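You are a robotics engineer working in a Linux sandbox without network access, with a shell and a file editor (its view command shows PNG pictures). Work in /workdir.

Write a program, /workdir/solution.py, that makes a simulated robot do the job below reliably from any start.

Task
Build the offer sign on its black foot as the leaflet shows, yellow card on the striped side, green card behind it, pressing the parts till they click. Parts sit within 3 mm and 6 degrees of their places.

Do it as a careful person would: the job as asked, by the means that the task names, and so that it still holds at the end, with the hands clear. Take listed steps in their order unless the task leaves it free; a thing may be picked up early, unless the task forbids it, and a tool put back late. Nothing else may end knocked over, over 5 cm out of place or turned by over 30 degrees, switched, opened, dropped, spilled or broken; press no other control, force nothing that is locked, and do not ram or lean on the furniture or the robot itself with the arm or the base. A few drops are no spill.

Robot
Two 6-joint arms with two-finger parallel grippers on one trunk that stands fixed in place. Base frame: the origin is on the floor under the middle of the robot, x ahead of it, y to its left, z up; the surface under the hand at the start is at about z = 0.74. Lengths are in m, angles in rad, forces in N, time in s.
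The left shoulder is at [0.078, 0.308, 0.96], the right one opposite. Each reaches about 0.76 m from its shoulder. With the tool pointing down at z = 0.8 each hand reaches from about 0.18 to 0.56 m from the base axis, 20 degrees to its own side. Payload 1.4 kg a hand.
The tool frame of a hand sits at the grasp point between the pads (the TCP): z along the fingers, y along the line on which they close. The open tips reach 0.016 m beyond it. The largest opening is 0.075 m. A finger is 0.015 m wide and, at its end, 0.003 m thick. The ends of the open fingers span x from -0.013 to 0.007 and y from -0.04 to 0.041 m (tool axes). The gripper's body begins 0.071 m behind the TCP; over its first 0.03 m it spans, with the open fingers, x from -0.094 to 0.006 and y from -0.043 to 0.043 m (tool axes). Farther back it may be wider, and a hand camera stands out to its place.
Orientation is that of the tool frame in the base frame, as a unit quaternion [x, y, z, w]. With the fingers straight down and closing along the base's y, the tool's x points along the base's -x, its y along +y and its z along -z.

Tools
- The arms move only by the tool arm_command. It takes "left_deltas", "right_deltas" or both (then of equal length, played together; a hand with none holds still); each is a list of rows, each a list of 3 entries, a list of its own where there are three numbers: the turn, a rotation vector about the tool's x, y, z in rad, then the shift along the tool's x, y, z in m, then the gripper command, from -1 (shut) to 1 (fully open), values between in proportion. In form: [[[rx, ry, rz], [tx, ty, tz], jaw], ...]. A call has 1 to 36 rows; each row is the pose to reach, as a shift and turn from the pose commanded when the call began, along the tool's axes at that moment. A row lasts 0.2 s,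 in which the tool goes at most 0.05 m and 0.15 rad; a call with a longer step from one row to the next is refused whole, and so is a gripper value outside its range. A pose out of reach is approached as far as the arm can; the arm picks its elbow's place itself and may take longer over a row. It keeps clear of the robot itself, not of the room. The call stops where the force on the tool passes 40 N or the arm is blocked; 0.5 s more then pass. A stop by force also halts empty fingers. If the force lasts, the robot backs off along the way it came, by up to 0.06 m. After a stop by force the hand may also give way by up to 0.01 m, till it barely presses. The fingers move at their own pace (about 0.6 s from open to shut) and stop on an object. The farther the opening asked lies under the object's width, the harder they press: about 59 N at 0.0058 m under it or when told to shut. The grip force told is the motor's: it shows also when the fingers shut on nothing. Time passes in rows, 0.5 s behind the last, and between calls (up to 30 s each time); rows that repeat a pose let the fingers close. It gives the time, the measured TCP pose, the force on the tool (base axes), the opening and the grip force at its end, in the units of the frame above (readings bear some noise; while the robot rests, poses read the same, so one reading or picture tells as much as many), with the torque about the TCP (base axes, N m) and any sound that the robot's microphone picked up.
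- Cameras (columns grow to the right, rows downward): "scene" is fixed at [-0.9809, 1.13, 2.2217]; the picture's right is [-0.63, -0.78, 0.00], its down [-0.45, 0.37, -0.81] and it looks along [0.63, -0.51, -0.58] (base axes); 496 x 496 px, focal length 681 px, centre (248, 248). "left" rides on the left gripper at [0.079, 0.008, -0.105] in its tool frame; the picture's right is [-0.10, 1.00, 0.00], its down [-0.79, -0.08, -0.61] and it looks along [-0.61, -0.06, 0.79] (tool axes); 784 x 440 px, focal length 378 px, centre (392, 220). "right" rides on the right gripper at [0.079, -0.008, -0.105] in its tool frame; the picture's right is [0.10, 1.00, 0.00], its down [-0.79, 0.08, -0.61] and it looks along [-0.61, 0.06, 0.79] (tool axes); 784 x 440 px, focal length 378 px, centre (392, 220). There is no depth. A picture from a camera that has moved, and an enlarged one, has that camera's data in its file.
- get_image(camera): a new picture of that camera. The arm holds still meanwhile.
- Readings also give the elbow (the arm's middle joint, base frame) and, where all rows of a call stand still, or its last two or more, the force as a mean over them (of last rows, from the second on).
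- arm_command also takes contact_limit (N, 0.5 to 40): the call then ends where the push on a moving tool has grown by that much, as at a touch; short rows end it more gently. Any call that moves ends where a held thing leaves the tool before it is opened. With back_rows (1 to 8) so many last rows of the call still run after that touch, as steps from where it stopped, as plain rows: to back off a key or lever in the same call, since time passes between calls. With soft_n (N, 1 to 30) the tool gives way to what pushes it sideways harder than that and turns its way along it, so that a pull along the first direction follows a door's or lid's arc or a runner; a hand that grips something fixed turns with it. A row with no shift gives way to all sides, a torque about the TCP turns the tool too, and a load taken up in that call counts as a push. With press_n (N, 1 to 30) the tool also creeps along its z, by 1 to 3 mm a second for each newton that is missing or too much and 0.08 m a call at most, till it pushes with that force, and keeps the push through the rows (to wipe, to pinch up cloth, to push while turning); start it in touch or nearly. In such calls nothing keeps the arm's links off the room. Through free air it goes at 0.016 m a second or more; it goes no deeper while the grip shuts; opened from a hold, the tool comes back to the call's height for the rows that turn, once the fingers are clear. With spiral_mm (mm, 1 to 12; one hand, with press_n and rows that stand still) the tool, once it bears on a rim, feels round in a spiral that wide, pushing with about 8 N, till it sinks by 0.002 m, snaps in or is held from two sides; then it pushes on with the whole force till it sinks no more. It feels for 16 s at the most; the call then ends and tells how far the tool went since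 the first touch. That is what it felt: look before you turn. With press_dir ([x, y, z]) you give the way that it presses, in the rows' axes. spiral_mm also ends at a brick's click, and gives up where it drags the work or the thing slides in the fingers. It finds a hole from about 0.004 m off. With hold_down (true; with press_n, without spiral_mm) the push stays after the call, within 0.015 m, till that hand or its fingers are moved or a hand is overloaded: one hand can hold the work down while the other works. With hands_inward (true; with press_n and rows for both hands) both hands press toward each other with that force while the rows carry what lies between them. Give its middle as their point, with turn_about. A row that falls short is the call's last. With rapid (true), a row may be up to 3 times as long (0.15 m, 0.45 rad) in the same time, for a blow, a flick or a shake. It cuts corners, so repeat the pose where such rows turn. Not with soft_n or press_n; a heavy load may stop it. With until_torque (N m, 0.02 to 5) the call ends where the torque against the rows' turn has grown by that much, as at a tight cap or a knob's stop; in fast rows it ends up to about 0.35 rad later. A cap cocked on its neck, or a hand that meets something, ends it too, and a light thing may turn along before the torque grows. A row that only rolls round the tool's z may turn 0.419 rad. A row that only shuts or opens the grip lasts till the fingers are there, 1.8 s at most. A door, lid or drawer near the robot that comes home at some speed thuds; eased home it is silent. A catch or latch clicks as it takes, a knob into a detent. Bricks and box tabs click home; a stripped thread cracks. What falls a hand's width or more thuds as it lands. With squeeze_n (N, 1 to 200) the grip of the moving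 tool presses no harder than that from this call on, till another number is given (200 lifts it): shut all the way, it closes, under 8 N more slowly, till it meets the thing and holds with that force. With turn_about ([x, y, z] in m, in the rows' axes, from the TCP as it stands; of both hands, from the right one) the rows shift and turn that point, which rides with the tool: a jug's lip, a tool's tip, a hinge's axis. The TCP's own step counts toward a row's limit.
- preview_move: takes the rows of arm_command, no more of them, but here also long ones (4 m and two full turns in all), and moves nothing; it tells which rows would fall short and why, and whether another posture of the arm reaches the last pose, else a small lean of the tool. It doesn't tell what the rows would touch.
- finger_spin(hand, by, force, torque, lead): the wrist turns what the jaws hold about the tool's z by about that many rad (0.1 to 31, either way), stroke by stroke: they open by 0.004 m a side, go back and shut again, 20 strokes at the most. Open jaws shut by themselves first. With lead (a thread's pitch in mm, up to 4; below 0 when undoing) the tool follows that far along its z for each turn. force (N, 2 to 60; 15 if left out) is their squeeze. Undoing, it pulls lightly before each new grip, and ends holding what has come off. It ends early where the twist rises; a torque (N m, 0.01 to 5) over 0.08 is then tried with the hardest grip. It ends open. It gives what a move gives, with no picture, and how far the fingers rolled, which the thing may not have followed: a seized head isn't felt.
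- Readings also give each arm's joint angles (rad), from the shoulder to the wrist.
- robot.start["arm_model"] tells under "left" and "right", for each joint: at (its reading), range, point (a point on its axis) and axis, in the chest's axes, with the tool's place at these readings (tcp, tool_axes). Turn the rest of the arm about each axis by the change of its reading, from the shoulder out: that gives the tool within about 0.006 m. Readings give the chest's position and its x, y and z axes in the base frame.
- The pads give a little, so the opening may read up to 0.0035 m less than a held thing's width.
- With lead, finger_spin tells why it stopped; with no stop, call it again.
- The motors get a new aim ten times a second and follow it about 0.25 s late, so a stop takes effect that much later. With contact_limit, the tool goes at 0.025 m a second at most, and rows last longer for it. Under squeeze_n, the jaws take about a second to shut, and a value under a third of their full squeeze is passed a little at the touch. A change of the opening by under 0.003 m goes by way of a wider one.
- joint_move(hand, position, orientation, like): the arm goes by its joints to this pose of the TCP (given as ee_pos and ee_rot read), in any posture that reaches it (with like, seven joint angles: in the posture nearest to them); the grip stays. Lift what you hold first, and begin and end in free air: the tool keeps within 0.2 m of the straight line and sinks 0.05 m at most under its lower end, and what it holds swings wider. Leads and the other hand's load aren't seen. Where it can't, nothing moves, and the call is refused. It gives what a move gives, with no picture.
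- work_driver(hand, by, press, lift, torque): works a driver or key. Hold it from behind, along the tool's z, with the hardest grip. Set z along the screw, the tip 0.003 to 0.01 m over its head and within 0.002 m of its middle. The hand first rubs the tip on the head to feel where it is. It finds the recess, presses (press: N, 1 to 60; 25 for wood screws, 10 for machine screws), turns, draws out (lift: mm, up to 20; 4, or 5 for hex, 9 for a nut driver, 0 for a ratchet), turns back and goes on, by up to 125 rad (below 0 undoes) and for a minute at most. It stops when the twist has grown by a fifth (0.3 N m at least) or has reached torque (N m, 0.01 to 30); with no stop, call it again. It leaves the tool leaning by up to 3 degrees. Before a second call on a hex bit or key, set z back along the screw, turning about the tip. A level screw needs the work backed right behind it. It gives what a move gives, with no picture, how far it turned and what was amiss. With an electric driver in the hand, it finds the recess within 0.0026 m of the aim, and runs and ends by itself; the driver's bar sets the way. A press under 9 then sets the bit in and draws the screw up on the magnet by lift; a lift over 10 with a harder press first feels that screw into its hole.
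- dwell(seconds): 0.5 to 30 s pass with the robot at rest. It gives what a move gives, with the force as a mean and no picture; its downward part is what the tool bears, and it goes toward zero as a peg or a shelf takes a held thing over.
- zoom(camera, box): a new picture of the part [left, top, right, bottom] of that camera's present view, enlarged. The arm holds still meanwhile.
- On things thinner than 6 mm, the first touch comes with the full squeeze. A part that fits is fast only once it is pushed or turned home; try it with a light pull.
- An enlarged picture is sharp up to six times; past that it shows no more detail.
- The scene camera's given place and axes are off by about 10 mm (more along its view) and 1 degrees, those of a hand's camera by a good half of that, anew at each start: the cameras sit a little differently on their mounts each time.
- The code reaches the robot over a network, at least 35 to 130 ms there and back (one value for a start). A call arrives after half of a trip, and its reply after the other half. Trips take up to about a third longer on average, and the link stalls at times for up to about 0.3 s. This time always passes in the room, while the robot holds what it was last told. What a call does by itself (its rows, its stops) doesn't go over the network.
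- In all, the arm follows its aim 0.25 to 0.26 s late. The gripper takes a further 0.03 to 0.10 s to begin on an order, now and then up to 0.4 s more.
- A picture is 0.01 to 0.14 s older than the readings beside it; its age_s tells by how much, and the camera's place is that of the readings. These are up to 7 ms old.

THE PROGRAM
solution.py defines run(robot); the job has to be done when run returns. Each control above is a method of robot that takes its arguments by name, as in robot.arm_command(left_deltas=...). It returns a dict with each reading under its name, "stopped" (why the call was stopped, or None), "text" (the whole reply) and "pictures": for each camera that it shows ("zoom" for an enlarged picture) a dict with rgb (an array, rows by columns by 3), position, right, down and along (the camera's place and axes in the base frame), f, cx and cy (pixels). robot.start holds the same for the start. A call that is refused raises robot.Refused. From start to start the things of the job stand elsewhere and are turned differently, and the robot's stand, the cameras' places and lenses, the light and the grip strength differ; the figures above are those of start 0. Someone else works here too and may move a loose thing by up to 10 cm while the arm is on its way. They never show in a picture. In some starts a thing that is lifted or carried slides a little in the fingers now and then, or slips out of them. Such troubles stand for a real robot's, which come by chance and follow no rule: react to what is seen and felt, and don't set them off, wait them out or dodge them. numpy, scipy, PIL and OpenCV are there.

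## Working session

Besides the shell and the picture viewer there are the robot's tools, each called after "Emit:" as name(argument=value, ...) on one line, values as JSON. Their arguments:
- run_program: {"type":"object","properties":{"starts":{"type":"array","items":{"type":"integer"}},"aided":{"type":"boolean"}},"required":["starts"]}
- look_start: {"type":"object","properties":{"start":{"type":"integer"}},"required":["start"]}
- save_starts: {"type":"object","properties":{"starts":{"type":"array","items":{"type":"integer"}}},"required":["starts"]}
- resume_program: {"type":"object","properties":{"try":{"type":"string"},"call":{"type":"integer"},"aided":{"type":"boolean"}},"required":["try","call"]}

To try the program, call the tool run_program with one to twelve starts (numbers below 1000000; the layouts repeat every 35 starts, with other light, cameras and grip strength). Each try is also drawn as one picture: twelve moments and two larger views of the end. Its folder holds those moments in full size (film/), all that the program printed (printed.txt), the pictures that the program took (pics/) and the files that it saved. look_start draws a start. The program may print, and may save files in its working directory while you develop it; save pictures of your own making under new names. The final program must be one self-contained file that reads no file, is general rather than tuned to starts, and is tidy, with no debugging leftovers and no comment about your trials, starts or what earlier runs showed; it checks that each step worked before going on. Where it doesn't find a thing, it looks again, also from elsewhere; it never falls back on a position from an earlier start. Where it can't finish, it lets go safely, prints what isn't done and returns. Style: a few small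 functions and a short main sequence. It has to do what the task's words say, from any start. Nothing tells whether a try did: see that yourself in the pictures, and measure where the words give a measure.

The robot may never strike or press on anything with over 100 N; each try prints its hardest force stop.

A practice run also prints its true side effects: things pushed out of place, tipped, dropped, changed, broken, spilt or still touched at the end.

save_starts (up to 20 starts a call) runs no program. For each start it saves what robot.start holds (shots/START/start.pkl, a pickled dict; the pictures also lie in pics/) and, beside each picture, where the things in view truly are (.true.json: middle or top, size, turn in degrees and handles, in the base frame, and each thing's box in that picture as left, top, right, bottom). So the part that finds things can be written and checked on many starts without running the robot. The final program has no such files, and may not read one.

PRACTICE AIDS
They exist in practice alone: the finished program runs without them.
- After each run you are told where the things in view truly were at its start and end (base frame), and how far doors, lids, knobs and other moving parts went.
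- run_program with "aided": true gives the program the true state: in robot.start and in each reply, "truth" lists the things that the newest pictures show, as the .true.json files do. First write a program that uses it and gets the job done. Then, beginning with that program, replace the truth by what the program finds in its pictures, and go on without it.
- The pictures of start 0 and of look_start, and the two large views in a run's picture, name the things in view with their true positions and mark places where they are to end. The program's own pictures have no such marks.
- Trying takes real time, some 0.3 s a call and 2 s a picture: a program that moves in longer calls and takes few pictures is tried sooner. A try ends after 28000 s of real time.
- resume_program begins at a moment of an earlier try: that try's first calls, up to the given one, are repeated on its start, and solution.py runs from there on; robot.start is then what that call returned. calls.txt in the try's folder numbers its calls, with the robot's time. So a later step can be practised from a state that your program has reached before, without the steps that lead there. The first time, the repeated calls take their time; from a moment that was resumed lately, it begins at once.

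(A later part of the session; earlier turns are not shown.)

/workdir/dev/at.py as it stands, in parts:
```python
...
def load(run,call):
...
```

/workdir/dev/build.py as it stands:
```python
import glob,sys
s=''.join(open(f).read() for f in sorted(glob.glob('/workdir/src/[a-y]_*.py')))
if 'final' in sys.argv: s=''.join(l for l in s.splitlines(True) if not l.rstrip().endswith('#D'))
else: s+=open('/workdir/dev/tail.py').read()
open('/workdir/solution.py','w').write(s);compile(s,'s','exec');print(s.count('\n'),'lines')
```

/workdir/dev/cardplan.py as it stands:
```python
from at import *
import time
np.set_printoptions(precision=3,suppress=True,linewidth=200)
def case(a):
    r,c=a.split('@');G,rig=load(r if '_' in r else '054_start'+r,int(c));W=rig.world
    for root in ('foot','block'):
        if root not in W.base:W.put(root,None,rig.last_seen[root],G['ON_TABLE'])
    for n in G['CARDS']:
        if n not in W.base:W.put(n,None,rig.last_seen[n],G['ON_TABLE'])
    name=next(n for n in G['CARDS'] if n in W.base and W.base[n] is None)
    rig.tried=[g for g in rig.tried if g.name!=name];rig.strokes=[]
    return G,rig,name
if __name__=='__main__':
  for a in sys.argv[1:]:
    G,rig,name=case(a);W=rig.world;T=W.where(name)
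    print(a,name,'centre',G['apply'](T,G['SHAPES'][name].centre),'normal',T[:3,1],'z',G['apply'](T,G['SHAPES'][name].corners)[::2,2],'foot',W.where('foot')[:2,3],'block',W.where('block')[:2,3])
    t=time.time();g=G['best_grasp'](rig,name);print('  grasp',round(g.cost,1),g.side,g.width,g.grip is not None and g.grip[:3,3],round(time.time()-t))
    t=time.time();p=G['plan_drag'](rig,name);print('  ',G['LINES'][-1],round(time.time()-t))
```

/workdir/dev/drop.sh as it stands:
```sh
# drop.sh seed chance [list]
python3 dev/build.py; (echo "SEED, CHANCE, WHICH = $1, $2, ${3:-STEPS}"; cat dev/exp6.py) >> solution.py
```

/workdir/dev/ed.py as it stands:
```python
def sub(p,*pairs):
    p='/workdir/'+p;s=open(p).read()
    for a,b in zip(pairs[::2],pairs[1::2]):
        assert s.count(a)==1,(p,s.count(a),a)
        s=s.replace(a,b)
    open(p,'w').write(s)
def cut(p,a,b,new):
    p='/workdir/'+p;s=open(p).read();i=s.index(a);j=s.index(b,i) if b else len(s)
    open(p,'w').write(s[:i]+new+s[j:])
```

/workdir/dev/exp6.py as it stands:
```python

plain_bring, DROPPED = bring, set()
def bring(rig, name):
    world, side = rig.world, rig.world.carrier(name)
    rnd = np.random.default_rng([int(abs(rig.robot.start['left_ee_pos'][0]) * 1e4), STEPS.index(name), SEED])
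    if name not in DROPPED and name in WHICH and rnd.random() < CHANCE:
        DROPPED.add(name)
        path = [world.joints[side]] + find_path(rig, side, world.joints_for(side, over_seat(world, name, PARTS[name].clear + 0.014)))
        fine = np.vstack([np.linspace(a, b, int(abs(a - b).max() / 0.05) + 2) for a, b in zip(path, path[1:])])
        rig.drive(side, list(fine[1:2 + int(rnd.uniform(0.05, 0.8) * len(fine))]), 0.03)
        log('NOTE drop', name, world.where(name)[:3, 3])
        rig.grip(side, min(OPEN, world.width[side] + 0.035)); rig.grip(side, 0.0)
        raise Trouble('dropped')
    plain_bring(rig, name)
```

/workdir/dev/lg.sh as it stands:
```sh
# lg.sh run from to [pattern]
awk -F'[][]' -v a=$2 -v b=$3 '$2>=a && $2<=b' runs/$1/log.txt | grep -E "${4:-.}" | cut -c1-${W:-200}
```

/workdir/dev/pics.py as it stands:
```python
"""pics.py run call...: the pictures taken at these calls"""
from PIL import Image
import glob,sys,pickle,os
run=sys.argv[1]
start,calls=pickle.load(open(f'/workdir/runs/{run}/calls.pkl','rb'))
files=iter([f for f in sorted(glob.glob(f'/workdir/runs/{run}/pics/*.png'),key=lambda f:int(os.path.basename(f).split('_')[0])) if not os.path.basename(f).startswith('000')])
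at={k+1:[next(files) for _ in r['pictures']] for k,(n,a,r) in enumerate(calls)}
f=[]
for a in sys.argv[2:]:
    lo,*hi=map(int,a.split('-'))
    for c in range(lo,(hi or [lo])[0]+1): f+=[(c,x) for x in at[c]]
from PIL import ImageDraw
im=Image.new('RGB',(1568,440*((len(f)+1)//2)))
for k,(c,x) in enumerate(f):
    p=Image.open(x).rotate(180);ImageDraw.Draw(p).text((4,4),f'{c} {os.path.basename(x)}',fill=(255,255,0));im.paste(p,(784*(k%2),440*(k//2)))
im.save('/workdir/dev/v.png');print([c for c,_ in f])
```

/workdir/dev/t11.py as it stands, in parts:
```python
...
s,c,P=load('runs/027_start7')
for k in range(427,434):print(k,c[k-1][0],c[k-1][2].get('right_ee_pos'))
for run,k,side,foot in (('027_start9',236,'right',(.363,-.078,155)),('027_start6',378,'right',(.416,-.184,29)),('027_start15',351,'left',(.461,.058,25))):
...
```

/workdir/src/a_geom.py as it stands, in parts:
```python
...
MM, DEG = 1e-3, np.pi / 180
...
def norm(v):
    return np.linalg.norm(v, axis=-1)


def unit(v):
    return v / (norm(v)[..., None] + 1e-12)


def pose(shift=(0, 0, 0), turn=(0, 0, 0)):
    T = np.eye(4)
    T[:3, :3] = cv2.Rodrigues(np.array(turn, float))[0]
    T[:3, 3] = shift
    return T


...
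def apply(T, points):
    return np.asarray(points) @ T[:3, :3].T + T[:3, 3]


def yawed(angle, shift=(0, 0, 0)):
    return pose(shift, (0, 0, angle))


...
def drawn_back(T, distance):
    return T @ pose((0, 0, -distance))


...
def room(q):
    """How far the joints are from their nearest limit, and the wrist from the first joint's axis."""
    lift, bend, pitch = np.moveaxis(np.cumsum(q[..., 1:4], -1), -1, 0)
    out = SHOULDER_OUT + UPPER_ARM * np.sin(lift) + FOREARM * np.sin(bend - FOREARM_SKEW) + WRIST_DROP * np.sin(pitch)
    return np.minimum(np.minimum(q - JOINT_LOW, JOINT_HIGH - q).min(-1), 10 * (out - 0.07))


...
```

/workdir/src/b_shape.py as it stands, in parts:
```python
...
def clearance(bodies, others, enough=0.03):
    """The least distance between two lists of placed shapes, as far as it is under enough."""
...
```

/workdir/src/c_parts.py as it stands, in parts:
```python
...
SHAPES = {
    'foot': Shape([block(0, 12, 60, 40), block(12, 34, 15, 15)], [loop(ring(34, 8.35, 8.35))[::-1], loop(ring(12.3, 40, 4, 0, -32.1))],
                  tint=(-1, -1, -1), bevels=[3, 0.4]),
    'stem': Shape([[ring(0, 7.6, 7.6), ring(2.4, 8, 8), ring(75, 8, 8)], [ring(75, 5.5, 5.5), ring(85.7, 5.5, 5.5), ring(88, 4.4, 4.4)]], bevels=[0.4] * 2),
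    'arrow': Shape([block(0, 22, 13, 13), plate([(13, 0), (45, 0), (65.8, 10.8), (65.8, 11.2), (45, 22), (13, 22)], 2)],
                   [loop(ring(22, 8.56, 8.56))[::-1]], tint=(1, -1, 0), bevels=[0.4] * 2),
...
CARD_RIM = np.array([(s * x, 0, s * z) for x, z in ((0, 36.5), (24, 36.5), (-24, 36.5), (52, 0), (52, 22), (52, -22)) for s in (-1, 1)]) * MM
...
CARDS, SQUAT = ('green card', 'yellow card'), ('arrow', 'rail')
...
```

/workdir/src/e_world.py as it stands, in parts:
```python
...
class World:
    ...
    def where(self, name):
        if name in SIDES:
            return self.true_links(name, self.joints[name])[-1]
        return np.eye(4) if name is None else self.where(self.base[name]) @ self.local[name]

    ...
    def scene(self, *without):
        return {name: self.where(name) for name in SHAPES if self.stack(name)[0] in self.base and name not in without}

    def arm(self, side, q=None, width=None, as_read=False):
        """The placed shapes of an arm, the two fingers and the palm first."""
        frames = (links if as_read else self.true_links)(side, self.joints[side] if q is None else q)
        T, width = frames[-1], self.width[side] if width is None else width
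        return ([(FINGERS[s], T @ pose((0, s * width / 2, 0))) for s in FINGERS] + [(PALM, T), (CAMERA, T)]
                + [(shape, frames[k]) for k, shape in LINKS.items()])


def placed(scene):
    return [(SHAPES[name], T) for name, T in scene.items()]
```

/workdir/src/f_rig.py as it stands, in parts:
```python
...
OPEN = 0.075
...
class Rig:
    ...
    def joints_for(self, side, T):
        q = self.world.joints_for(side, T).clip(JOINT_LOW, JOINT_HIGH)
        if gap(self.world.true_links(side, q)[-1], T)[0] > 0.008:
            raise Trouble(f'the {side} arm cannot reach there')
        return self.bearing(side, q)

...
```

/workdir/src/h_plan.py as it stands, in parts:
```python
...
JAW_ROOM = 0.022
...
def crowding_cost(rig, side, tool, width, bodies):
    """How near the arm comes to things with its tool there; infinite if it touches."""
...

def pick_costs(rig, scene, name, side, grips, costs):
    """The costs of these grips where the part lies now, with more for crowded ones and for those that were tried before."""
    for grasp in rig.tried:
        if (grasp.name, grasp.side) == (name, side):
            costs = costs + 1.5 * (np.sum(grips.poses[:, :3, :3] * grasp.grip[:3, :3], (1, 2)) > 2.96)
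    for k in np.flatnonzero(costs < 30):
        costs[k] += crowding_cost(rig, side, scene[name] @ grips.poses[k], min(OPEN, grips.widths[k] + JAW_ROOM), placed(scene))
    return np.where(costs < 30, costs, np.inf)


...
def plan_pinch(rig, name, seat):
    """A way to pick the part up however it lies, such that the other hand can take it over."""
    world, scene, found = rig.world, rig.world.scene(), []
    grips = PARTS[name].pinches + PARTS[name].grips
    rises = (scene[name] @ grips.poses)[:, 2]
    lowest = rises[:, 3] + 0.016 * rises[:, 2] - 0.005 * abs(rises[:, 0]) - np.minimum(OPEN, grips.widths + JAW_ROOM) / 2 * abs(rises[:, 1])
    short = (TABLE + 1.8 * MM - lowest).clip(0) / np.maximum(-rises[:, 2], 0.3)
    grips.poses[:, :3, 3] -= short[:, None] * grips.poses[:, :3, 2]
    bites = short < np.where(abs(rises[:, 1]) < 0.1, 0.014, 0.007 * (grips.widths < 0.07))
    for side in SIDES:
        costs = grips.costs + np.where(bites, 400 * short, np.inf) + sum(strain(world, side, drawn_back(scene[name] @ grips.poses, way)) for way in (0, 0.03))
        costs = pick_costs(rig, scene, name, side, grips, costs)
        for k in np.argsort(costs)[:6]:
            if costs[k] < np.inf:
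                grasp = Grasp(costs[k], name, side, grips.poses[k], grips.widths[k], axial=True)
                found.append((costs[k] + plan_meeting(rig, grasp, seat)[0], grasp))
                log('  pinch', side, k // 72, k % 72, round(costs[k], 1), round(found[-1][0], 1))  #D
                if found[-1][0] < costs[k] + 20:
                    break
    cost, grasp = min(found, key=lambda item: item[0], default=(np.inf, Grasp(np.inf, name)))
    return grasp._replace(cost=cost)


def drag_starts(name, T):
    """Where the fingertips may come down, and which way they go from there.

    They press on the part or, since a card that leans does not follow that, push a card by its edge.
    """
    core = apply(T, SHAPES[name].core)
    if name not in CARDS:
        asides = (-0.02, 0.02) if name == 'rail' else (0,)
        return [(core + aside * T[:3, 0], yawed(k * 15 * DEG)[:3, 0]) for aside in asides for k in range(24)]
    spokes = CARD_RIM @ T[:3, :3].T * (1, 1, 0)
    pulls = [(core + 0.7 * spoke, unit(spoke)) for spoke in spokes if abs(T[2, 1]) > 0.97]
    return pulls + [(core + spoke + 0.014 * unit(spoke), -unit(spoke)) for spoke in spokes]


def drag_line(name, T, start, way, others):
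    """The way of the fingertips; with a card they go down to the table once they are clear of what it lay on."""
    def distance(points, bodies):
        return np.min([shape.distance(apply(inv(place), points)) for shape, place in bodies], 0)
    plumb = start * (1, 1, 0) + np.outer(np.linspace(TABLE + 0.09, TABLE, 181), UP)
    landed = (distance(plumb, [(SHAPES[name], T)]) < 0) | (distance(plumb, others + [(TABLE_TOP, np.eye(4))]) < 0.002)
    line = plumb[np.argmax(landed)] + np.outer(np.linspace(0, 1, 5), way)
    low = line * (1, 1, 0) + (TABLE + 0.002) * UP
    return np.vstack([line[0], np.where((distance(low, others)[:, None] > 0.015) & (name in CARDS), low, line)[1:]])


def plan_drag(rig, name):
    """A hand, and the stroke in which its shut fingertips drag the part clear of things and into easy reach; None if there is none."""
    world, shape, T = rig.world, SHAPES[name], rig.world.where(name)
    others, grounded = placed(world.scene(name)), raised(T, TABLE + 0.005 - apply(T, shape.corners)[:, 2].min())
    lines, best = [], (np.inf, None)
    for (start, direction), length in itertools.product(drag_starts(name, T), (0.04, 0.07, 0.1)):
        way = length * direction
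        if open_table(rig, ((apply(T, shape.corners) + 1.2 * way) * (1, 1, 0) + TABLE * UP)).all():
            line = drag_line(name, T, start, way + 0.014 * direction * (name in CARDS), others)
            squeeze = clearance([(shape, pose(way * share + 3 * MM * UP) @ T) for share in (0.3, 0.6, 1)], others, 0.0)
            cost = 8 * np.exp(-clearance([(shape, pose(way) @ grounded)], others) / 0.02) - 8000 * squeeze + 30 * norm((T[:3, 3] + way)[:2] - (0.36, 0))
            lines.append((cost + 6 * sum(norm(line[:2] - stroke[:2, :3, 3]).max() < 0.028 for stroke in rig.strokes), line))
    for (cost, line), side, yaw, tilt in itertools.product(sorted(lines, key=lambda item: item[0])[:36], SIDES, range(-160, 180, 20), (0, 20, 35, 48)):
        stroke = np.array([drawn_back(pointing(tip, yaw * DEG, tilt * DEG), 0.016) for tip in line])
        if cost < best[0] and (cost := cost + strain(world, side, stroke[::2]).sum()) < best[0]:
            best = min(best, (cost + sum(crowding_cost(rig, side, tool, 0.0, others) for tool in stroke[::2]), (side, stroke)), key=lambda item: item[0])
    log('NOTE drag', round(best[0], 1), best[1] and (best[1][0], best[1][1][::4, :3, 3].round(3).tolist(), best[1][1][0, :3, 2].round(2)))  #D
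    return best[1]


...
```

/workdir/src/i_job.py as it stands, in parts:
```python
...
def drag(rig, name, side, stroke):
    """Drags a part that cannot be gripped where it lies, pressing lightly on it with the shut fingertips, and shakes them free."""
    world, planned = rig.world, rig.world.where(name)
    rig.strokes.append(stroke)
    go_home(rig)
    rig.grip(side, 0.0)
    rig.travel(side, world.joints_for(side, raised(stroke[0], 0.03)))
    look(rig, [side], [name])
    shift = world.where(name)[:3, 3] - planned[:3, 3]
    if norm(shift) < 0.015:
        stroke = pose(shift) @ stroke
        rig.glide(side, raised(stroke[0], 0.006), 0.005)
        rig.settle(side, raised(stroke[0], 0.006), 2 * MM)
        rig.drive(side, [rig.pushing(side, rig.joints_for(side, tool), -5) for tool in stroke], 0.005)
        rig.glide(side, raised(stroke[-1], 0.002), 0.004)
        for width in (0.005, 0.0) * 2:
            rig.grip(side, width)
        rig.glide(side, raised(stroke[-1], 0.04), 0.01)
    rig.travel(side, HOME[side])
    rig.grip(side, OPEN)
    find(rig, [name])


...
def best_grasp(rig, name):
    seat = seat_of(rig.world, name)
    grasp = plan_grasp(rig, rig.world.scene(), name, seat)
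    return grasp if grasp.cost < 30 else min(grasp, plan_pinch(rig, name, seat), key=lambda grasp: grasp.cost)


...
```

```bash
cd /workdir; PYTHONPATH=dev:$PYTHONPATH python3 - <<'E'
from ed import *
sub('src/h_plan.py',"sum(norm(line[:2] - stroke[:2, :3, 3]).max() < 0.028 for stroke in rig.strokes)","sum(norm(line - earlier)[:3].max() < 0.02 for earlier in rig.strokes)")
sub('src/i_job.py',"rig.strokes.append(stroke)","rig.strokes.append(drawn_back(stroke, -0.016)[:, :3, 3])")
E
python3 dev/build.py; ls /tmp/rig_*; (PYTHONPATH=dev:$PYTHONPATH timeout 570 python3 dev/cardplan.py 056_start229@450 056_start223@192 056_start222@158 056_start227@264 > /tmp/a.txt 2>&1 &  PYTHONPATH=dev:$PYTHONPATH timeout 570 python3 dev/cardplan.py 056_start229@228 056_start229@180 056_start227@288  > /tmp/b.txt 2>&1; wait); cat /tmp/a.txt /tmp/b.txt
```

```text
2020 lines
/tmp/rig_045_start128_52.pkl
/tmp/rig_045_start138_17.pkl
/tmp/rig_045_start138_244.pkl
/tmp/rig_045_start138_245.pkl
/tmp/rig_047_start128_50.pkl
/tmp/rig_048_start118_48.pkl
/tmp/rig_048_start163_51.pkl
/tmp/rig_050_start50_342.pkl
/tmp/rig_050_start56_89.pkl
/tmp/rig_050_start59_169.pkl
/tmp/rig_050_start61_501.pkl
/tmp/rig_054_start100_228.pkl
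/tmp/rig_054_start101_220.pkl
/tmp/rig_054_start101_323.pkl
/tmp/rig_054_start120_377.pkl
/tmp/rig_054_start77_240.pkl
/tmp/rig_054_start83_249.pkl
/tmp/rig_054_start94_239.pkl
/tmp/rig_054_start96_215.pkl
/tmp/rig_054_start99_193.pkl
/tmp/rig_056_start229_450.pkl
056_start229@450 yellow card centre [ 0.504 -0.037  0.741] normal [ 0.001 -0.005  1.   ] z [0.74  0.742 0.739 0.742] foot [ 0.501 -0.151] block [0.468 0.1  ]
  grasp inf None None False 0
   [0] NOTE drag 6.9 ('right', [[0.467, -0.051, 0.758], [0.417, -0.07, 0.758]], array([ 0.,  0., -1.])) 3
056_start223@192 green card centre [ 0.381 -0.115  0.749] normal [0.171 0.16  0.972] z [0.74  0.741 0.757 0.758] foot [ 0.354 -0.165] block [ 0.468 -0.007]
  grasp inf None None False 0
   [0] NOTE drag 13.5 ('right', [[0.355, -0.09, 0.766], [0.294, -0.032, 0.758]], array([ 0.,  0., -1.])) 7
056_start222@158 green card centre [0.457 0.048 0.79 ] normal [-0.719  0.037  0.694] z [0.765 0.763 0.817 0.816] foot [ 0.485 -0.172] block [0.493 0.053]
  grasp inf None None False 0
   [0] NOTE drag 28.5 ('left', [[0.44, 0.114, 0.782], [0.454, 0.061, 0.782]], array([-0., -0., -1.])) 10
056_start227@264 yellow card centre [0.356 0.019 0.765] normal [0.544 0.371 0.753] z [0.741 0.741 0.789 0.789] foot [ 0.339 -0.03 ] block [0.469 0.079]
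  grasp inf None None False 1
   [0] NOTE drag inf None 19
056_start229@228 green card centre [0.376 0.064 0.76 ] normal [-0.451 -0.054  0.891] z [0.742 0.745 0.775 0.778] foot [ 0.501 -0.151] block [0.469 0.101]
  grasp inf None None False 0
   [0] NOTE drag 7.2 ('left', [[0.37, 0.13, 0.758], [0.381, 0.016, 0.758]], array([-0., -0., -1.])) 4
056_start229@180 green card centre [0.425 0.081 0.766] normal [-0.001 -0.003  1.   ] z [0.765 0.767 0.765 0.767] foot [ 0.506 -0.151] block [0.475 0.102]
  grasp inf None None False 0
   [0] NOTE drag 7.3 ('left', [[0.401, 0.062, 0.782], [0.311, -0.009, 0.758]], array([-0., -0., -1.])) 2
056_start227@288 yellow card centre [0.341 0.021 0.782] normal [0.606 0.396 0.69 ] z [0.821 0.748 0.815 0.742] foot [ 0.339 -0.03 ] block [0.469 0.079]
  grasp 12.9 right 0.002 [-0.008  0.     0.006] 2
   [0] NOTE drag inf None 19
```

```bash
cd /workdir; W=400 sh dev/lg.sh 056_start227 288 293 'TEXT|TROUB|path'; cat > /tmp/t.py <<'E'
from cardplan import *
G,rig,name=case('056_start227@288');W=rig.world
globals().update({k:v for k,v in G.items() if not k.startswith('__') and k not in('name','rig')})
g=best_grasp(rig,name);tool=W.where(name)@g.grip;print(tool)
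for d in (0,.022,.055):
    t=drawn_back(tool,d);q=W.joints_for(g.side,t);arm=W.arm(g.side,q,OPEN,as_read=True)
    print(d,q,[round(clearance([b],rig.room[1:2]),3) for b in arm],[b[1][:3,3] for b in arm[3:]])
import pickle
s,c=pickle.load(open('/workdir/runs/056_start227/calls.pkl','rb'))
for k in range(288,292):print(k+1,c[k][0],c[k][2]['text'][:300].replace('\n',' | '), c[k][2].get('right_ee_pos'))
E
PYTHONPATH=dev:$PYTHONPATH python3 /tmp/t.py;  python3 dev/pics.py 056_start227 255-263
```

```text
[289]   path right 0.0005 3 True
[290] TEXT None ["right hand out of reach, approached as far as the arm can: row 26 (row 26: the arm would meet the robot's body; short by 0.006 m and 0.0 rad)"]
[292] TROUBLE yellow card the right arm was stopped: out of reach
[293]   path right 0.0005 3 True
[[ 0.509 -0.606  0.611  0.319]
 [-0.859 -0.396  0.324  0.042]
 [ 0.045 -0.69  -0.722  0.79 ]
 [ 0.     0.     0.     1.   ]]
0 [ 1.203  0.575  2.231 -0.342 -0.483  1.055] [0.03, np.float64(0.019), np.float64(0.006), 0.03, 0.03, 0.03] [array([0.312, 0.044, 0.798]), array([ 0.119, -0.147,  1.182]), array([ 0.168, -0.019,  0.97 ])]
0.022 [ 1.233  0.494  2.276 -0.291 -0.501  1.027] [0.03, np.float64(0.005), np.float64(-0.004), 0.03, 0.03, 0.03] [array([0.298, 0.037, 0.813]), array([ 0.108, -0.163,  1.192]), array([ 0.156, -0.026,  0.986])]
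0.055 [ 1.283  0.371  2.328 -0.197 -0.529  0.98 ] [0.03, np.float64(-0.015), np.float64(-0.005), 0.03, 0.03, 0.03] [array([0.277, 0.026, 0.836]), array([ 0.093, -0.189,  1.206]), array([ 0.138, -0.036,  1.01 ])]
289 arm_command time_s: 577.4 | left_ee_pos: [0.2498, 0.4396, 1.0294] | left_ee_rot: [0.38, 0.916, -0.046, 0.118] | left_contact_force: [-0.5, -0.5, -0.3] | left_mean force: [0.36, -0.15, 0.33] | left_ft_torque: [0.01, -0.02, 0.02] | left_gripper_width: 0.0752 | left_grasp_force: 0.0 | left_joint angles: [-0.63, -0.133, 0.0, 1.728 [0.2512, -0.4416, 1.0292]
290 arm_command time_s: 584.0 | left_ee_pos: [0.2498, 0.4396, 1.0294] | left_ee_rot: [0.38, 0.916, -0.046, 0.118] | left_contact_force: [-0.2, -0.4, -0.6] | left_ft_torque: [0.01, -0.04, -0.03] | left_gripper_width: 0.0752 | left_grasp_force: 0.2 | left_joint angles: [-0.63, -0.133, 0.0, 1.728, 1.501, 1.321, -1.412] | left_elbow:  [0.276, 0.029, 0.8427]
291 joint_move time_s: 584.8 | left_ee_pos: [0.2499, 0.4396, 1.0294] | left_ee_rot: [0.38, 0.916, -0.046, 0.118] | left_contact_force: [-0.4, -0.1, -0.2] | left_ft_torque: [0.0, 0.0, -0.04] | left_gripper_width: 0.0752 | left_grasp_force: 0.0 | left_joint angles: [-0.63, -0.131, 0.0, 1.728, 1.501, 1.321, -1.412] | left_elbow: [0. [0.276, 0.029, 0.8428]
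292 joint_move time_s: 585.6 | left_ee_pos: [0.2499, 0.4396, 1.0294] | left_ee_rot: [0.38, 0.916, -0.046, 0.118] | left_contact_force: [0.6, 0.1, 0.0] | left_ft_torque: [0.01, 0.02, -0.02] | left_gripper_width: 0.0752 | left_grasp_force: 0.2 | left_joint angles: [-0.63, -0.133, 0.0, 1.728, 1.501, 1.321, -1.412] | left_elbow: [0.0 [0.2756, 0.0293, 0.8429]
[255, 256, 257, 260, 261, 262]
```

View /workdir/dev/v.png

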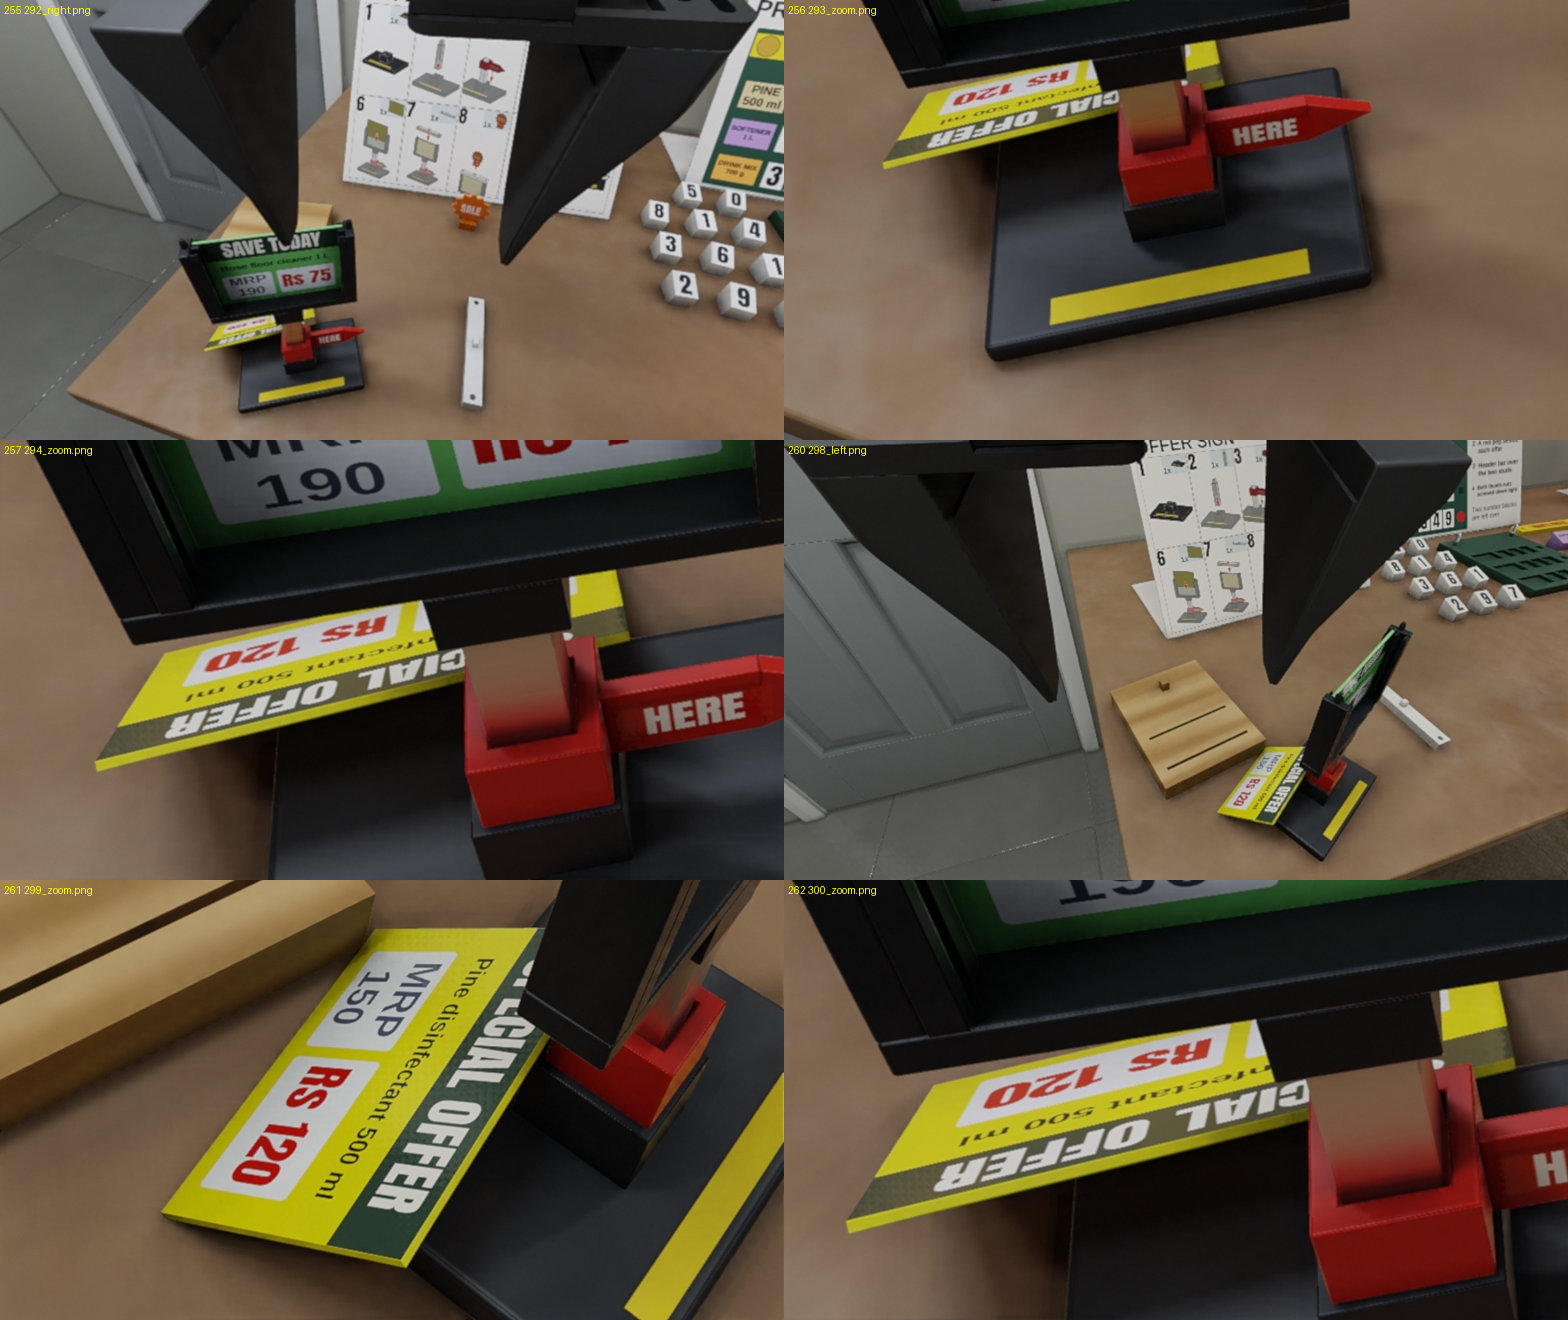

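```bash
cd /workdir; PYTHONPATH=dev:$PYTHONPATH python3 - <<'E'
from ed import *
cut('src/h_plan.py','def drag_starts(name, T):','def drag_line(','''def drag_starts(name, T):
    """Where the fingertips may come down, which way they go from there, and at what cost.

    They press on the part or, since a card that leans hardly follows that, push a card by its edge.
    """
    core = apply(T, SHAPES[name].core)
    if name not in CARDS:
        asides = (-0.02, 0.02) if name == 'rail' else (0,)
        return [(core + aside * T[:3, 0], yawed(k * 15 * DEG)[:3, 0], 0) for aside in asides for k in range(24)]
    spokes = CARD_RIM @ T[:3, :3].T * (1, 1, 0)
    pulls = [(core + 0.7 * spoke, unit(spoke), 25 * norm(T[:2, 1])) for spoke in spokes]
    return pulls + [(core + spoke + 0.014 * unit(spoke), -unit(spoke), 0) for spoke in spokes]


''')
sub('src/h_plan.py',"for (start, direction), length in","for (start, direction, cost), length in",
"            cost = 8 * np.exp(-clearance([(shape, pose(way) @ grounded)]","            cost += 8 * np.exp(-clearance([(shape, pose(way) @ grounded)]",
"sorted(lines, key=lambda item: item[0])[:36]","sorted(lines, key=lambda item: item[0])[:48]",
"def pick_costs(rig, scene, name, side, grips, costs):","def pick_costs(rig, scene, name, side, grips, costs, ways=(0,)):",
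"""        costs[k] += crowding_cost(rig, side, scene[name] @ grips.poses[k], min(OPEN, grips.widths[k] + JAW_ROOM), placed(scene))
""","""        tool, width = scene[name] @ grips.poses[k], min(OPEN, grips.widths[k] + JAW_ROOM)
        costs[k] += max(crowding_cost(rig, side, drawn_back(tool, way), width, placed(scene)) for way in ways)
""",
"costs = pick_costs(rig, scene, name, side, grips, costs)","costs = pick_costs(rig, scene, name, side, grips, costs, (0, 0.04))")
E
python3 dev/build.py; (PYTHONPATH=dev:$PYTHONPATH timeout 570 python3 dev/cardplan.py 056_start229@450 056_start223@192 056_start222@158 056_start227@264 100@228 101@220 101@323 > /tmp/a.txt 2>&1 &  PYTHONPATH=dev:$PYTHONPATH timeout 570 python3 dev/cardplan.py 056_start229@228 056_start229@180 056_start227@288 83@249 94@239 96@215 99@193 > /tmp/b.txt 2>&1; wait); cat /tmp/a.txt /tmp/b.txt
```

```text
2021 lines
056_start229@450 yellow card centre [ 0.504 -0.037  0.741] normal [ 0.001 -0.005  1.   ] z [0.74  0.742 0.739 0.742] foot [ 0.501 -0.151] block [0.468 0.1  ]
  grasp inf None None False 0
   [0] NOTE drag 7.0 ('right', [[0.467, -0.051, 0.758], [0.417, -0.07, 0.758]], array([ 0.,  0., -1.])) 3
056_start223@192 green card centre [ 0.381 -0.115  0.749] normal [0.171 0.16  0.972] z [0.74  0.741 0.757 0.758] foot [ 0.354 -0.165] block [ 0.468 -0.007]
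  grasp inf None None False 0
   [0] NOTE drag 19.4 ('right', [[0.355, -0.09, 0.766], [0.294, -0.032, 0.758]], array([ 0.,  0., -1.])) 7
056_start222@158 green card centre [0.457 0.048 0.79 ] normal [-0.719  0.037  0.694] z [0.765 0.763 0.817 0.816] foot [ 0.485 -0.172] block [0.493 0.053]
  grasp inf None None False 0
   [0] NOTE drag 21.9 ('left', [[0.44, 0.048, 0.789], [0.326, 0.048, 0.758]], array([-0., -0., -1.])) 6
056_start227@264 yellow card centre [0.356 0.019 0.765] normal [0.544 0.371 0.753] z [0.741 0.741 0.789 0.789] foot [ 0.339 -0.03 ] block [0.469 0.079]
  grasp inf None None False 2
   [0] NOTE drag 37.7 ('left', [[0.345, 0.056, 0.772], [0.32, 0.136, 0.758]], array([ 0.,  0., -1.])) 9
100@228 yellow card centre [ 0.422 -0.052  0.762] normal [-0.031  0.347 -0.937] z [0.741 0.77  0.755 0.784] foot [ 0.4   -0.149] block [0.444 0.022]
  grasp inf None None False 0
   [0] NOTE drag 36.1 ('left', [[0.447, -0.05, 0.779], [0.5, -0.043, 0.779]], array([ 0.32,  0.12, -0.94])) 4
101@220 yellow card centre [0.477 0.067 0.771] normal [-0.192 -0.085  0.978] z [0.761 0.765 0.777 0.78 ] foot [ 0.431 -0.107] block [0.463 0.06 ]
  grasp inf None None False 0
   [0] NOTE drag 22.1 ('left', [[0.454, 0.059, 0.782], [0.347, 0.019, 0.758]], array([ 0.,  0., -1.])) 11
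101@323 yellow card centre [0.375 0.017 0.759] normal [ 0.399  0.163 -0.902] z [0.745 0.741 0.776 0.772] foot [ 0.431 -0.108] block [0.464 0.059]
  grasp inf None None False 0
   [0] NOTE drag 10.0 ('left', [[0.42, 0.032, 0.781], [0.34, 0.005, 0.758]], array([ 0.,  0., -1.])) 6
056_start229@228 green card centre [0.376 0.064 0.76 ] normal [-0.451 -0.054  0.891] z [0.742 0.745 0.775 0.778] foot [ 0.501 -0.151] block [0.469 0.101]
  grasp inf None None False 0
   [0] NOTE drag 7.2 ('left', [[0.37, 0.13, 0.758], [0.381, 0.016, 0.758]], array([-0., -0., -1.])) 4
056_start229@180 green card centre [0.425 0.081 0.766] normal [-0.001 -0.003  1.   ] z [0.765 0.767 0.765 0.767] foot [ 0.506 -0.151] block [0.475 0.102]
  grasp inf None None False 0
   [0] NOTE drag 7.4 ('left', [[0.401, 0.062, 0.782], [0.311, -0.009, 0.758]], array([-0., -0., -1.])) 2
056_start227@288 yellow card centre [0.341 0.021 0.782] normal [0.606 0.396 0.69 ] z [0.821 0.748 0.815 0.742] foot [ 0.339 -0.03 ] block [0.469 0.079]
  grasp inf None None False 2
   [0] NOTE drag 29.9 ('right', [[0.334, 0.05, 0.788], [0.322, 0.102, 0.758]], array([ 0.,  0., -1.])) 10
83@249 yellow card centre [ 0.48  -0.01   0.782] normal [-0.327 -0.05   0.944] z [0.766 0.774 0.79  0.798] foot [ 0.308 -0.106] block [ 0.468 -0.01 ]
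  grasp inf None None False 0
   [0] NOTE drag 18.2 ('right', [[0.456, -0.009, 0.791], [0.342, -0.005, 0.758]], array([-0.,  0., -1.])) 6
94@239 green card centre [ 0.573 -0.043  0.75 ] normal [0.2   0.027 0.979] z [0.76  0.74  0.759 0.74 ] foot [ 0.504 -0.091] block [0.527 0.076]
  grasp inf None None False 1
   [0] NOTE drag inf None 9
96@215 green card centre [0.423 0.011 0.764] normal [-0.412  0.069  0.909] z [0.751 0.748 0.781 0.778] foot [ 0.53  -0.187] block [0.531 0.022]
  grasp inf None None False 0
   [0] NOTE drag 5.8 ('left', [[0.47, 0.008, 0.782], [0.386, 0.013, 0.758]], array([-0., -0., -1.])) 3
99@193 green card centre [0.364 0.081 0.759] normal [ 0.466 -0.095 -0.88 ] z [0.777 0.775 0.743 0.74 ] foot [ 0.484 -0.156] block [0.453 0.05 ]
  grasp inf None None False 0
   [0] NOTE drag 6.4 ('left', [[0.413, 0.104, 0.782], [0.31, 0.055, 0.758]], array([-0., -0., -1.])) 3
```

```bash
cd /workdir; sh dev/drop.sh 5 1 "['green card', 'yellow card']"
```

```text
2021 lines
```

Emit:
run_program(starts=[232,233,234,235,236,237,238,239])

```text
start 232: the program ran to its end; ended at 1219 s after 598 calls; force stops 0; side effects: none; picture: runs/059_start232/film.png
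truly, at the start (base frame, m): sign foot middle [0.465, -0.032, 0.757], turned 99.0 degrees; pointer arrow middle [0.278, 0.189, 0.751], turned -150.0 degrees; green offer card middle [0.411, 0.145, 0.782], turned -82.0 degrees; yellow offer card middle [0.455, 0.152, 0.782], turned -82.0 degrees; sign stem middle [0.338, -0.064, 0.784], turned -103.0 degrees; card frame middle [0.518, 0.161, 0.817], turned -82.0 degrees; top rail middle [0.267, 0.072, 0.75], turned 80.0 degrees; sale star middle [0.324, -0.009, 0.771], turned 123.0 degrees; parts block middle [0.469, 0.154, 0.758], turned -82.0 degrees; number two block middle [0.51, -0.344, 0.756], turned -85.0 degrees; number nine block middle [0.51, -0.407, 0.756], turned -94.0 degrees; number three block middle [0.582, -0.344, 0.756], turned -91.0 degrees; number six block middle [0.582, -0.407, 0.756], turned -94.0 degrees; number seven block middle [0.51, -0.47, 0.756], turned -99.0 degrees
truly, at the end (base frame, m): sign foot middle [0.408, -0.012, 0.757], turned 105.0 degrees; pointer arrow middle [0.401, 0.014, 0.785], turned 105.0 degrees; green offer card middle [0.404, -0.012, 0.892], turned -74.0 degrees; yellow offer card middle [0.412, -0.011, 0.892], turned 106.0 degrees; sign stem middle [0.408, -0.012, 0.8], turned -165.0 degrees; card frame middle [0.408, -0.012, 0.884], turned -74.0 degrees; top rail middle [0.408, -0.012, 0.94], turned 106.0 degrees; sale star middle [0.408, -0.012, 0.973], turned 106.0 degrees; number nine block middle [0.51, -0.407, 0.756], turned -94.0 degrees; number seven block middle [0.51, -0.47, 0.756], turned -99.0 degrees; number two block middle [0.51, -0.344, 0.756], turned -85.0 degrees; number six block middle [0.582, -0.407, 0.756], turned -94.0 degrees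; number one block middle [0.582, -0.47, 0.756], turned -83.0 degrees; number three block middle [0.582, -0.344, 0.756], turned -91.0 degrees
The sign is built.

start 233: the program ran to its end; ended at 908 s after 508 calls; force stops 0; side effects: none; picture: runs/059_start233/film.png
truly, at the start (base frame, m): sign foot middle [0.577, -0.133, 0.757], turned -132.0 degrees; pointer arrow middle [0.622, 0.019, 0.751], turned -71.0 degrees; green offer card middle [0.437, 0.122, 0.782], turned -90.0 degrees; yellow offer card middle [0.482, 0.122, 0.782], turned -90.0 degrees; sign stem middle [0.465, -0.124, 0.784], turned -63.0 degrees; card frame middle [0.546, 0.121, 0.817], turned -90.0 degrees; top rail middle [0.372, -0.116, 0.75], turned -131.0 degrees; sale star middle [0.342, 0.059, 0.771], turned 87.0 degrees; number two block middle [0.61, -0.394, 0.756], turned -85.0 degrees; number nine block middle [0.61, -0.457, 0.756], turned -94.0 degrees; number three block middle [0.682, -0.394, 0.756], turned -91.0 degrees; parts block middle [0.496, 0.122, 0.758], turned -90.0 degrees; number seven block middle [0.61, -0.52, 0.756], turned -99.0 degrees; number six block middle [0.682, -0.457, 0.756], turned -94.0 degrees
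truly, at the end (base frame, m): sign foot middle [0.415, -0.237, 0.757], turned -165.0 degrees; pointer arrow middle [0.389, -0.244, 0.785], turned -165.0 degrees; green offer card middle [0.416, -0.242, 0.892], turned -164.0 degrees; yellow offer card middle [0.413, -0.233, 0.892], turned -165.0 degrees; sign stem middle [0.415, -0.237, 0.8], turned -74.0 degrees; card frame middle [0.415, -0.237, 0.884], turned -164.0 degrees; top rail middle [0.415, -0.237, 0.94], turned -165.0 degrees; sale star middle [0.415, -0.237, 0.973], turned 15.0 degrees
The sign is built.

start 234: the program ran to its end; ended at 706 s after 468 calls; force stops 0; side effects: none; picture: runs/059_start234/film.png
truly, at the start (base frame, m): sign foot middle [0.5, -0.088, 0.757], turned -58.0 degrees; pointer arrow middle [0.363, 0.064, 0.751], turned 33.0 degrees; green offer card middle [0.463, 0.078, 0.782], turned -93.0 degrees; yellow offer card middle [0.508, 0.076, 0.782], turned -93.0 degrees; sign stem middle [0.487, -0.193, 0.784], turned -61.0 degrees; card frame middle [0.572, 0.073, 0.817], turned -93.0 degrees; top rail middle [0.326, -0.234, 0.75], turned -83.0 degrees; sale star middle [0.377, -0.116, 0.771], turned -148.0 degrees; number two block middle [0.61, -0.444, 0.756], turned -85.0 degrees; number nine block middle [0.61, -0.507, 0.756], turned -94.0 degrees; number three block middle [0.682, -0.444, 0.756], turned -91.0 degrees; parts block middle [0.522, 0.075, 0.758], turned -93.0 degrees; number seven block middle [0.61, -0.57, 0.756], turned -99.0 degrees
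truly, at the end (base frame, m): sign foot middle [0.513, -0.134, 0.757], turned 29.0 degrees; pointer arrow middle [0.363, 0.064, 0.751], turned 33.0 degrees; green offer card middle [0.463, 0.078, 0.782], turned -93.0 degrees; yellow offer card middle [0.508, 0.076, 0.782], turned -93.0 degrees; sign stem middle [0.509, -0.232, 0.748], turned 107.0 degrees; card frame middle [0.572, 0.073, 0.817], turned -93.0 degrees; top rail middle [0.326, -0.234, 0.75], turned -83.0 degrees; sale star middle [0.377, -0.116, 0.771], turned -148.0 degrees
Not set: stem, arrow, frame, green card, yellow card, rail, star (could not find the stem).

start 235: the program ran to its end; ended at 695 s after 355 calls; force stops 0; side effects: none; picture: runs/059_start235/film.png
truly, at the start (base frame, m): sign foot middle [0.507, -0.108, 0.757], turned -78.0 degrees; pointer arrow middle [0.284, 0.074, 0.751], turned 120.0 degrees; green offer card middle [0.422, 0.064, 0.782], turned -92.0 degrees; yellow offer card middle [0.467, 0.062, 0.782], turned -92.0 degrees; sign stem middle [0.454, -0.242, 0.784], turned -115.0 degrees; card frame middle [0.53, 0.06, 0.817], turned -92.0 degrees; top rail middle [0.358, -0.092, 0.75], turned 173.0 degrees; sale star middle [0.253, -0.049, 0.771], turned -112.0 degrees; number two block middle [0.51, -0.444, 0.756], turned -85.0 degrees; number nine block middle [0.51, -0.507, 0.756], turned -94.0 degrees; parts block middle [0.48, 0.062, 0.758], turned -92.0 degrees; offer sign leaflet middle [0.723, -0.134, 0.873], turned -93.0 degrees; number six block middle [0.582, -0.507, 0.756], turned -94.0 degrees; number seven block middle [0.51, -0.57, 0.756], turned -99.0 degrees
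truly, at the end (base frame, m): sign foot middle [0.33, -0.198, 0.757], turned 0.0 degrees; pointer arrow middle [0.357, -0.199, 0.785], turned -1.0 degrees; green offer card middle [0.55, -0.129, 0.75], turned 153.0 degrees; yellow offer card middle [0.467, 0.062, 0.782], turned -92.0 degrees; sign stem middle [0.33, -0.198, 0.8], turned -91.0 degrees; card frame middle [0.33, -0.198, 0.884], turned 179.0 degrees; top rail middle [0.484, -0.095, 0.75], turned 174.0 degrees; sale star middle [0.253, -0.049, 0.771], turned -112.0 degrees; number two block middle [0.51, -0.444, 0.756], turned -85.0 degrees; number nine block middle [0.51, -0.507, 0.756], turned -94.0 degrees; number seven block middle [0.51, -0.57, 0.756], turned -99.0 degrees; number three block middle [0.582, -0.444, 0.756], turned -91.0 degrees; number six block middle [0.582, -0.507, 0.756], turned -94.0 degrees
Not set: green card, yellow card, rail, star (no way to take hold of the green card).

start 236: the program ran to its end; ended at 1099 s after 436 calls; force stops 0; side effects: none; picture: runs/059_start236/film.png
truly, at the start (base frame, m): sign foot middle [0.538, -0.185, 0.757], turned -149.0 degrees; pointer arrow middle [0.368, -0.036, 0.751], turned 81.0 degrees; green offer card middle [0.479, 0.026, 0.782], turned -92.0 degrees; yellow offer card middle [0.524, 0.024, 0.782], turned -92.0 degrees; sign stem middle [0.473, -0.276, 0.784], turned -85.0 degrees; card frame middle [0.588, 0.021, 0.817], turned -92.0 degrees; top rail middle [0.384, -0.256, 0.75], turned 101.0 degrees; sale star middle [0.3, -0.248, 0.771], turned 109.0 degrees; number two block middle [0.56, -0.494, 0.756], turned -85.0 degrees; parts block middle [0.538, 0.023, 0.758], turned -92.0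 degrees
truly, at the end (base frame, m): sign foot middle [0.538, -0.185, 0.757], turned -149.0 degrees; pointer arrow middle [0.515, -0.199, 0.785], turned -149.0 degrees; green offer card middle [0.539, -0.189, 0.892], turned 31.0 degrees; yellow offer card middle [0.541, -0.091, 0.754], turned -146.0 degrees; sign stem middle [0.538, -0.185, 0.8], turned -59.0 degrees; card frame middle [0.538, -0.185, 0.884], turned -149.0 degrees; top rail middle [0.384, -0.256, 0.75], turned 101.0 degrees; sale star middle [0.3, -0.248, 0.771], turned 109.0 degrees; number two block middle [0.56, -0.494, 0.756], turned -85.0 degrees; number nine block middle [0.56, -0.557, 0.756], turned -94.0 degrees
Not set: yellow card, rail, star (no free way for the right arm).

start 237: the program ran to its end; ended at 709 s after 397 calls; force stops 0; side effects: none; picture: runs/059_start237/film.png
truly, at the start (base frame, m): sign foot middle [0.586, -0.063, 0.757], turned 162.0 degrees; pointer arrow middle [0.365, 0.197, 0.751], turned 77.0 degrees; green offer card middle [0.504, 0.14, 0.782], turned -82.0 degrees; yellow offer card middle [0.549, 0.146, 0.782], turned -82.0 degrees; sign stem middle [0.39, -0.004, 0.784], turned -66.0 degrees; card frame middle [0.612, 0.155, 0.817], turned -82.0 degrees; top rail middle [0.316, 0.073, 0.75], turned 88.0 degrees; sale star middle [0.471, -0.04, 0.771], turned 93.0 degrees
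truly, at the end (base frame, m): sign foot middle [0.354, -0.107, 0.757], turned 90.0 degrees; pointer arrow middle [0.353, -0.081, 0.785], turned 91.0 degrees; green offer card middle [0.35, -0.107, 0.892], turned -90.0 degrees; yellow offer card middle [0.358, -0.106, 0.892], turned -90.0 degrees; sign stem middle [0.354, -0.107, 0.8], turned -90.0 degrees; card frame middle [0.354, -0.107, 0.884], turned -90.0 degrees; top rail middle [0.354, -0.107, 0.94], turned 90.0 degrees; sale star middle [0.354, -0.107, 0.973], turned 90.0 degrees
The sign is built.

start 238: the program ran to its end; ended at 820 s after 441 calls; force stops 0; side effects: none; picture: runs/059_start238/film.png
truly, at the start (base frame, m): sign foot middle [0.487, -0.105, 0.757], turned -109.0 degrees; pointer arrow middle [0.316, -0.092, 0.751], turned -96.0 degrees; green offer card middle [0.384, 0.059, 0.782], turned -87.0 degrees; yellow offer card middle [0.429, 0.061, 0.782], turned -87.0 degrees; sign stem middle [0.388, -0.079, 0.784], turned -95.0 degrees; card frame middle [0.493, 0.064, 0.817], turned -87.0 degrees; top rail middle [0.324, -0.265, 0.75], turned -97.0 degrees; sale star middle [0.458, -0.283, 0.771], turned -50.0 degrees; number two block middle [0.56, -0.444, 0.756], turned -85.0 degrees; parts block middle [0.443, 0.062, 0.758], turned -87.0 degrees; number nine block middle [0.56, -0.507, 0.756], turned -94.0 degrees; number three block middle [0.632, -0.444, 0.756], turned -91.0 degrees; offer sign leaflet middle [0.737, -0.134, 0.873], turned -79.0 degrees; number seven block middle [0.56, -0.57, 0.756], turned -99.0 degrees; number six block middle [0.632, -0.507, 0.756], turned -94.0 degrees
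truly, at the end (base frame, m): sign foot middle [0.487, -0.105, 0.757], turned -109.0 degrees; pointer arrow middle [0.478, -0.13, 0.785], turned -109.0 degrees; yellow offer card middle [0.483, -0.103, 0.892], turned -109.0 degrees; sign stem middle [0.487, -0.105, 0.8], turned -109.0 degrees; card frame middle [0.487, -0.105, 0.884], turned -108.0 degrees; top rail middle [0.487, -0.105, 0.94], turned -109.0 degrees; sale star middle [0.487, -0.105, 0.973], turned 72.0 degrees; number two block middle [0.56, -0.444, 0.756], turned -85.0 degrees; number nine block middle [0.56, -0.507, 0.756], turned -94.0 degrees; number seven block middle [0.56, -0.57, 0.756], turned -99.0 degrees
The sign is built.

start 239: the program ran to its end; ended at 698 s after 242 calls; force stops 0; side effects: none; picture: runs/059_start239/film.png
truly, at the start (base frame, m): sign foot middle [0.487, -0.157, 0.757], turned 2.0 degrees; pointer arrow middle [0.276, 0.042, 0.751], turned -112.0 degrees; green offer card middle [0.399, 0.06, 0.782], turned -101.0 degrees; yellow offer card middle [0.443, 0.052, 0.782], turned -101.0 degrees; sign stem middle [0.343, -0.132, 0.784], turned -117.0 degrees; card frame middle [0.505, 0.04, 0.817], turned -101.0 degrees; top rail middle [0.373, -0.282, 0.75], turned 82.0 degrees; sale star middle [0.465, -0.076, 0.771], turned -173.0 degrees; number two block middle [0.51, -0.444, 0.756], turned -85.0 degrees; number nine block middle [0.51, -0.507, 0.756], turned -94.0 degrees; number three block middle [0.582, -0.444, 0.756], turned -91.0 degrees; number seven block middle [0.51, -0.57, 0.756], turned -99.0 degrees; number six block middle [0.582, -0.507, 0.756], turned -94.0 degrees; number eight block middle [0.654, -0.444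, 0.756], turned -91.0 degrees; parts block middle [0.456, 0.049, 0.758], turned -101.0 degrees; number one block middle [0.582, -0.57, 0.756], turned -83.0 degrees
truly, at the end (base frame, m): sign foot middle [0.487, -0.157, 0.757], turned 2.0 degrees; pointer arrow middle [0.513, -0.156, 0.785], turned 2.0 degrees; green offer card middle [0.546, -0.067, 0.755], turned 166.0 degrees; yellow offer card middle [0.443, 0.052, 0.782], turned -101.0 degrees; sign stem middle [0.487, -0.157, 0.8], turned -177.0 degrees; card frame middle [0.487, -0.157, 0.884], turned -178.0 degrees; top rail middle [0.373, -0.282, 0.75], turned 82.0 degrees; sale star middle [0.463, -0.075, 0.771], turned -169.0 degrees; number two block middle [0.51, -0.444, 0.756], turned -85.0 degrees; number nine block middle [0.51, -0.507, 0.756], turned -94.0 degrees; number seven block middle [0.51, -0.57, 0.756], turned -99.0 degrees; number three block middle [0.582, -0.444, 0.756], turned -91.0 degrees; number six block middle [0.582, -0.507, 0.756], turned -94.0 degrees
Not set: green card, yellow card, rail, star (no way to take hold of the green card).
```

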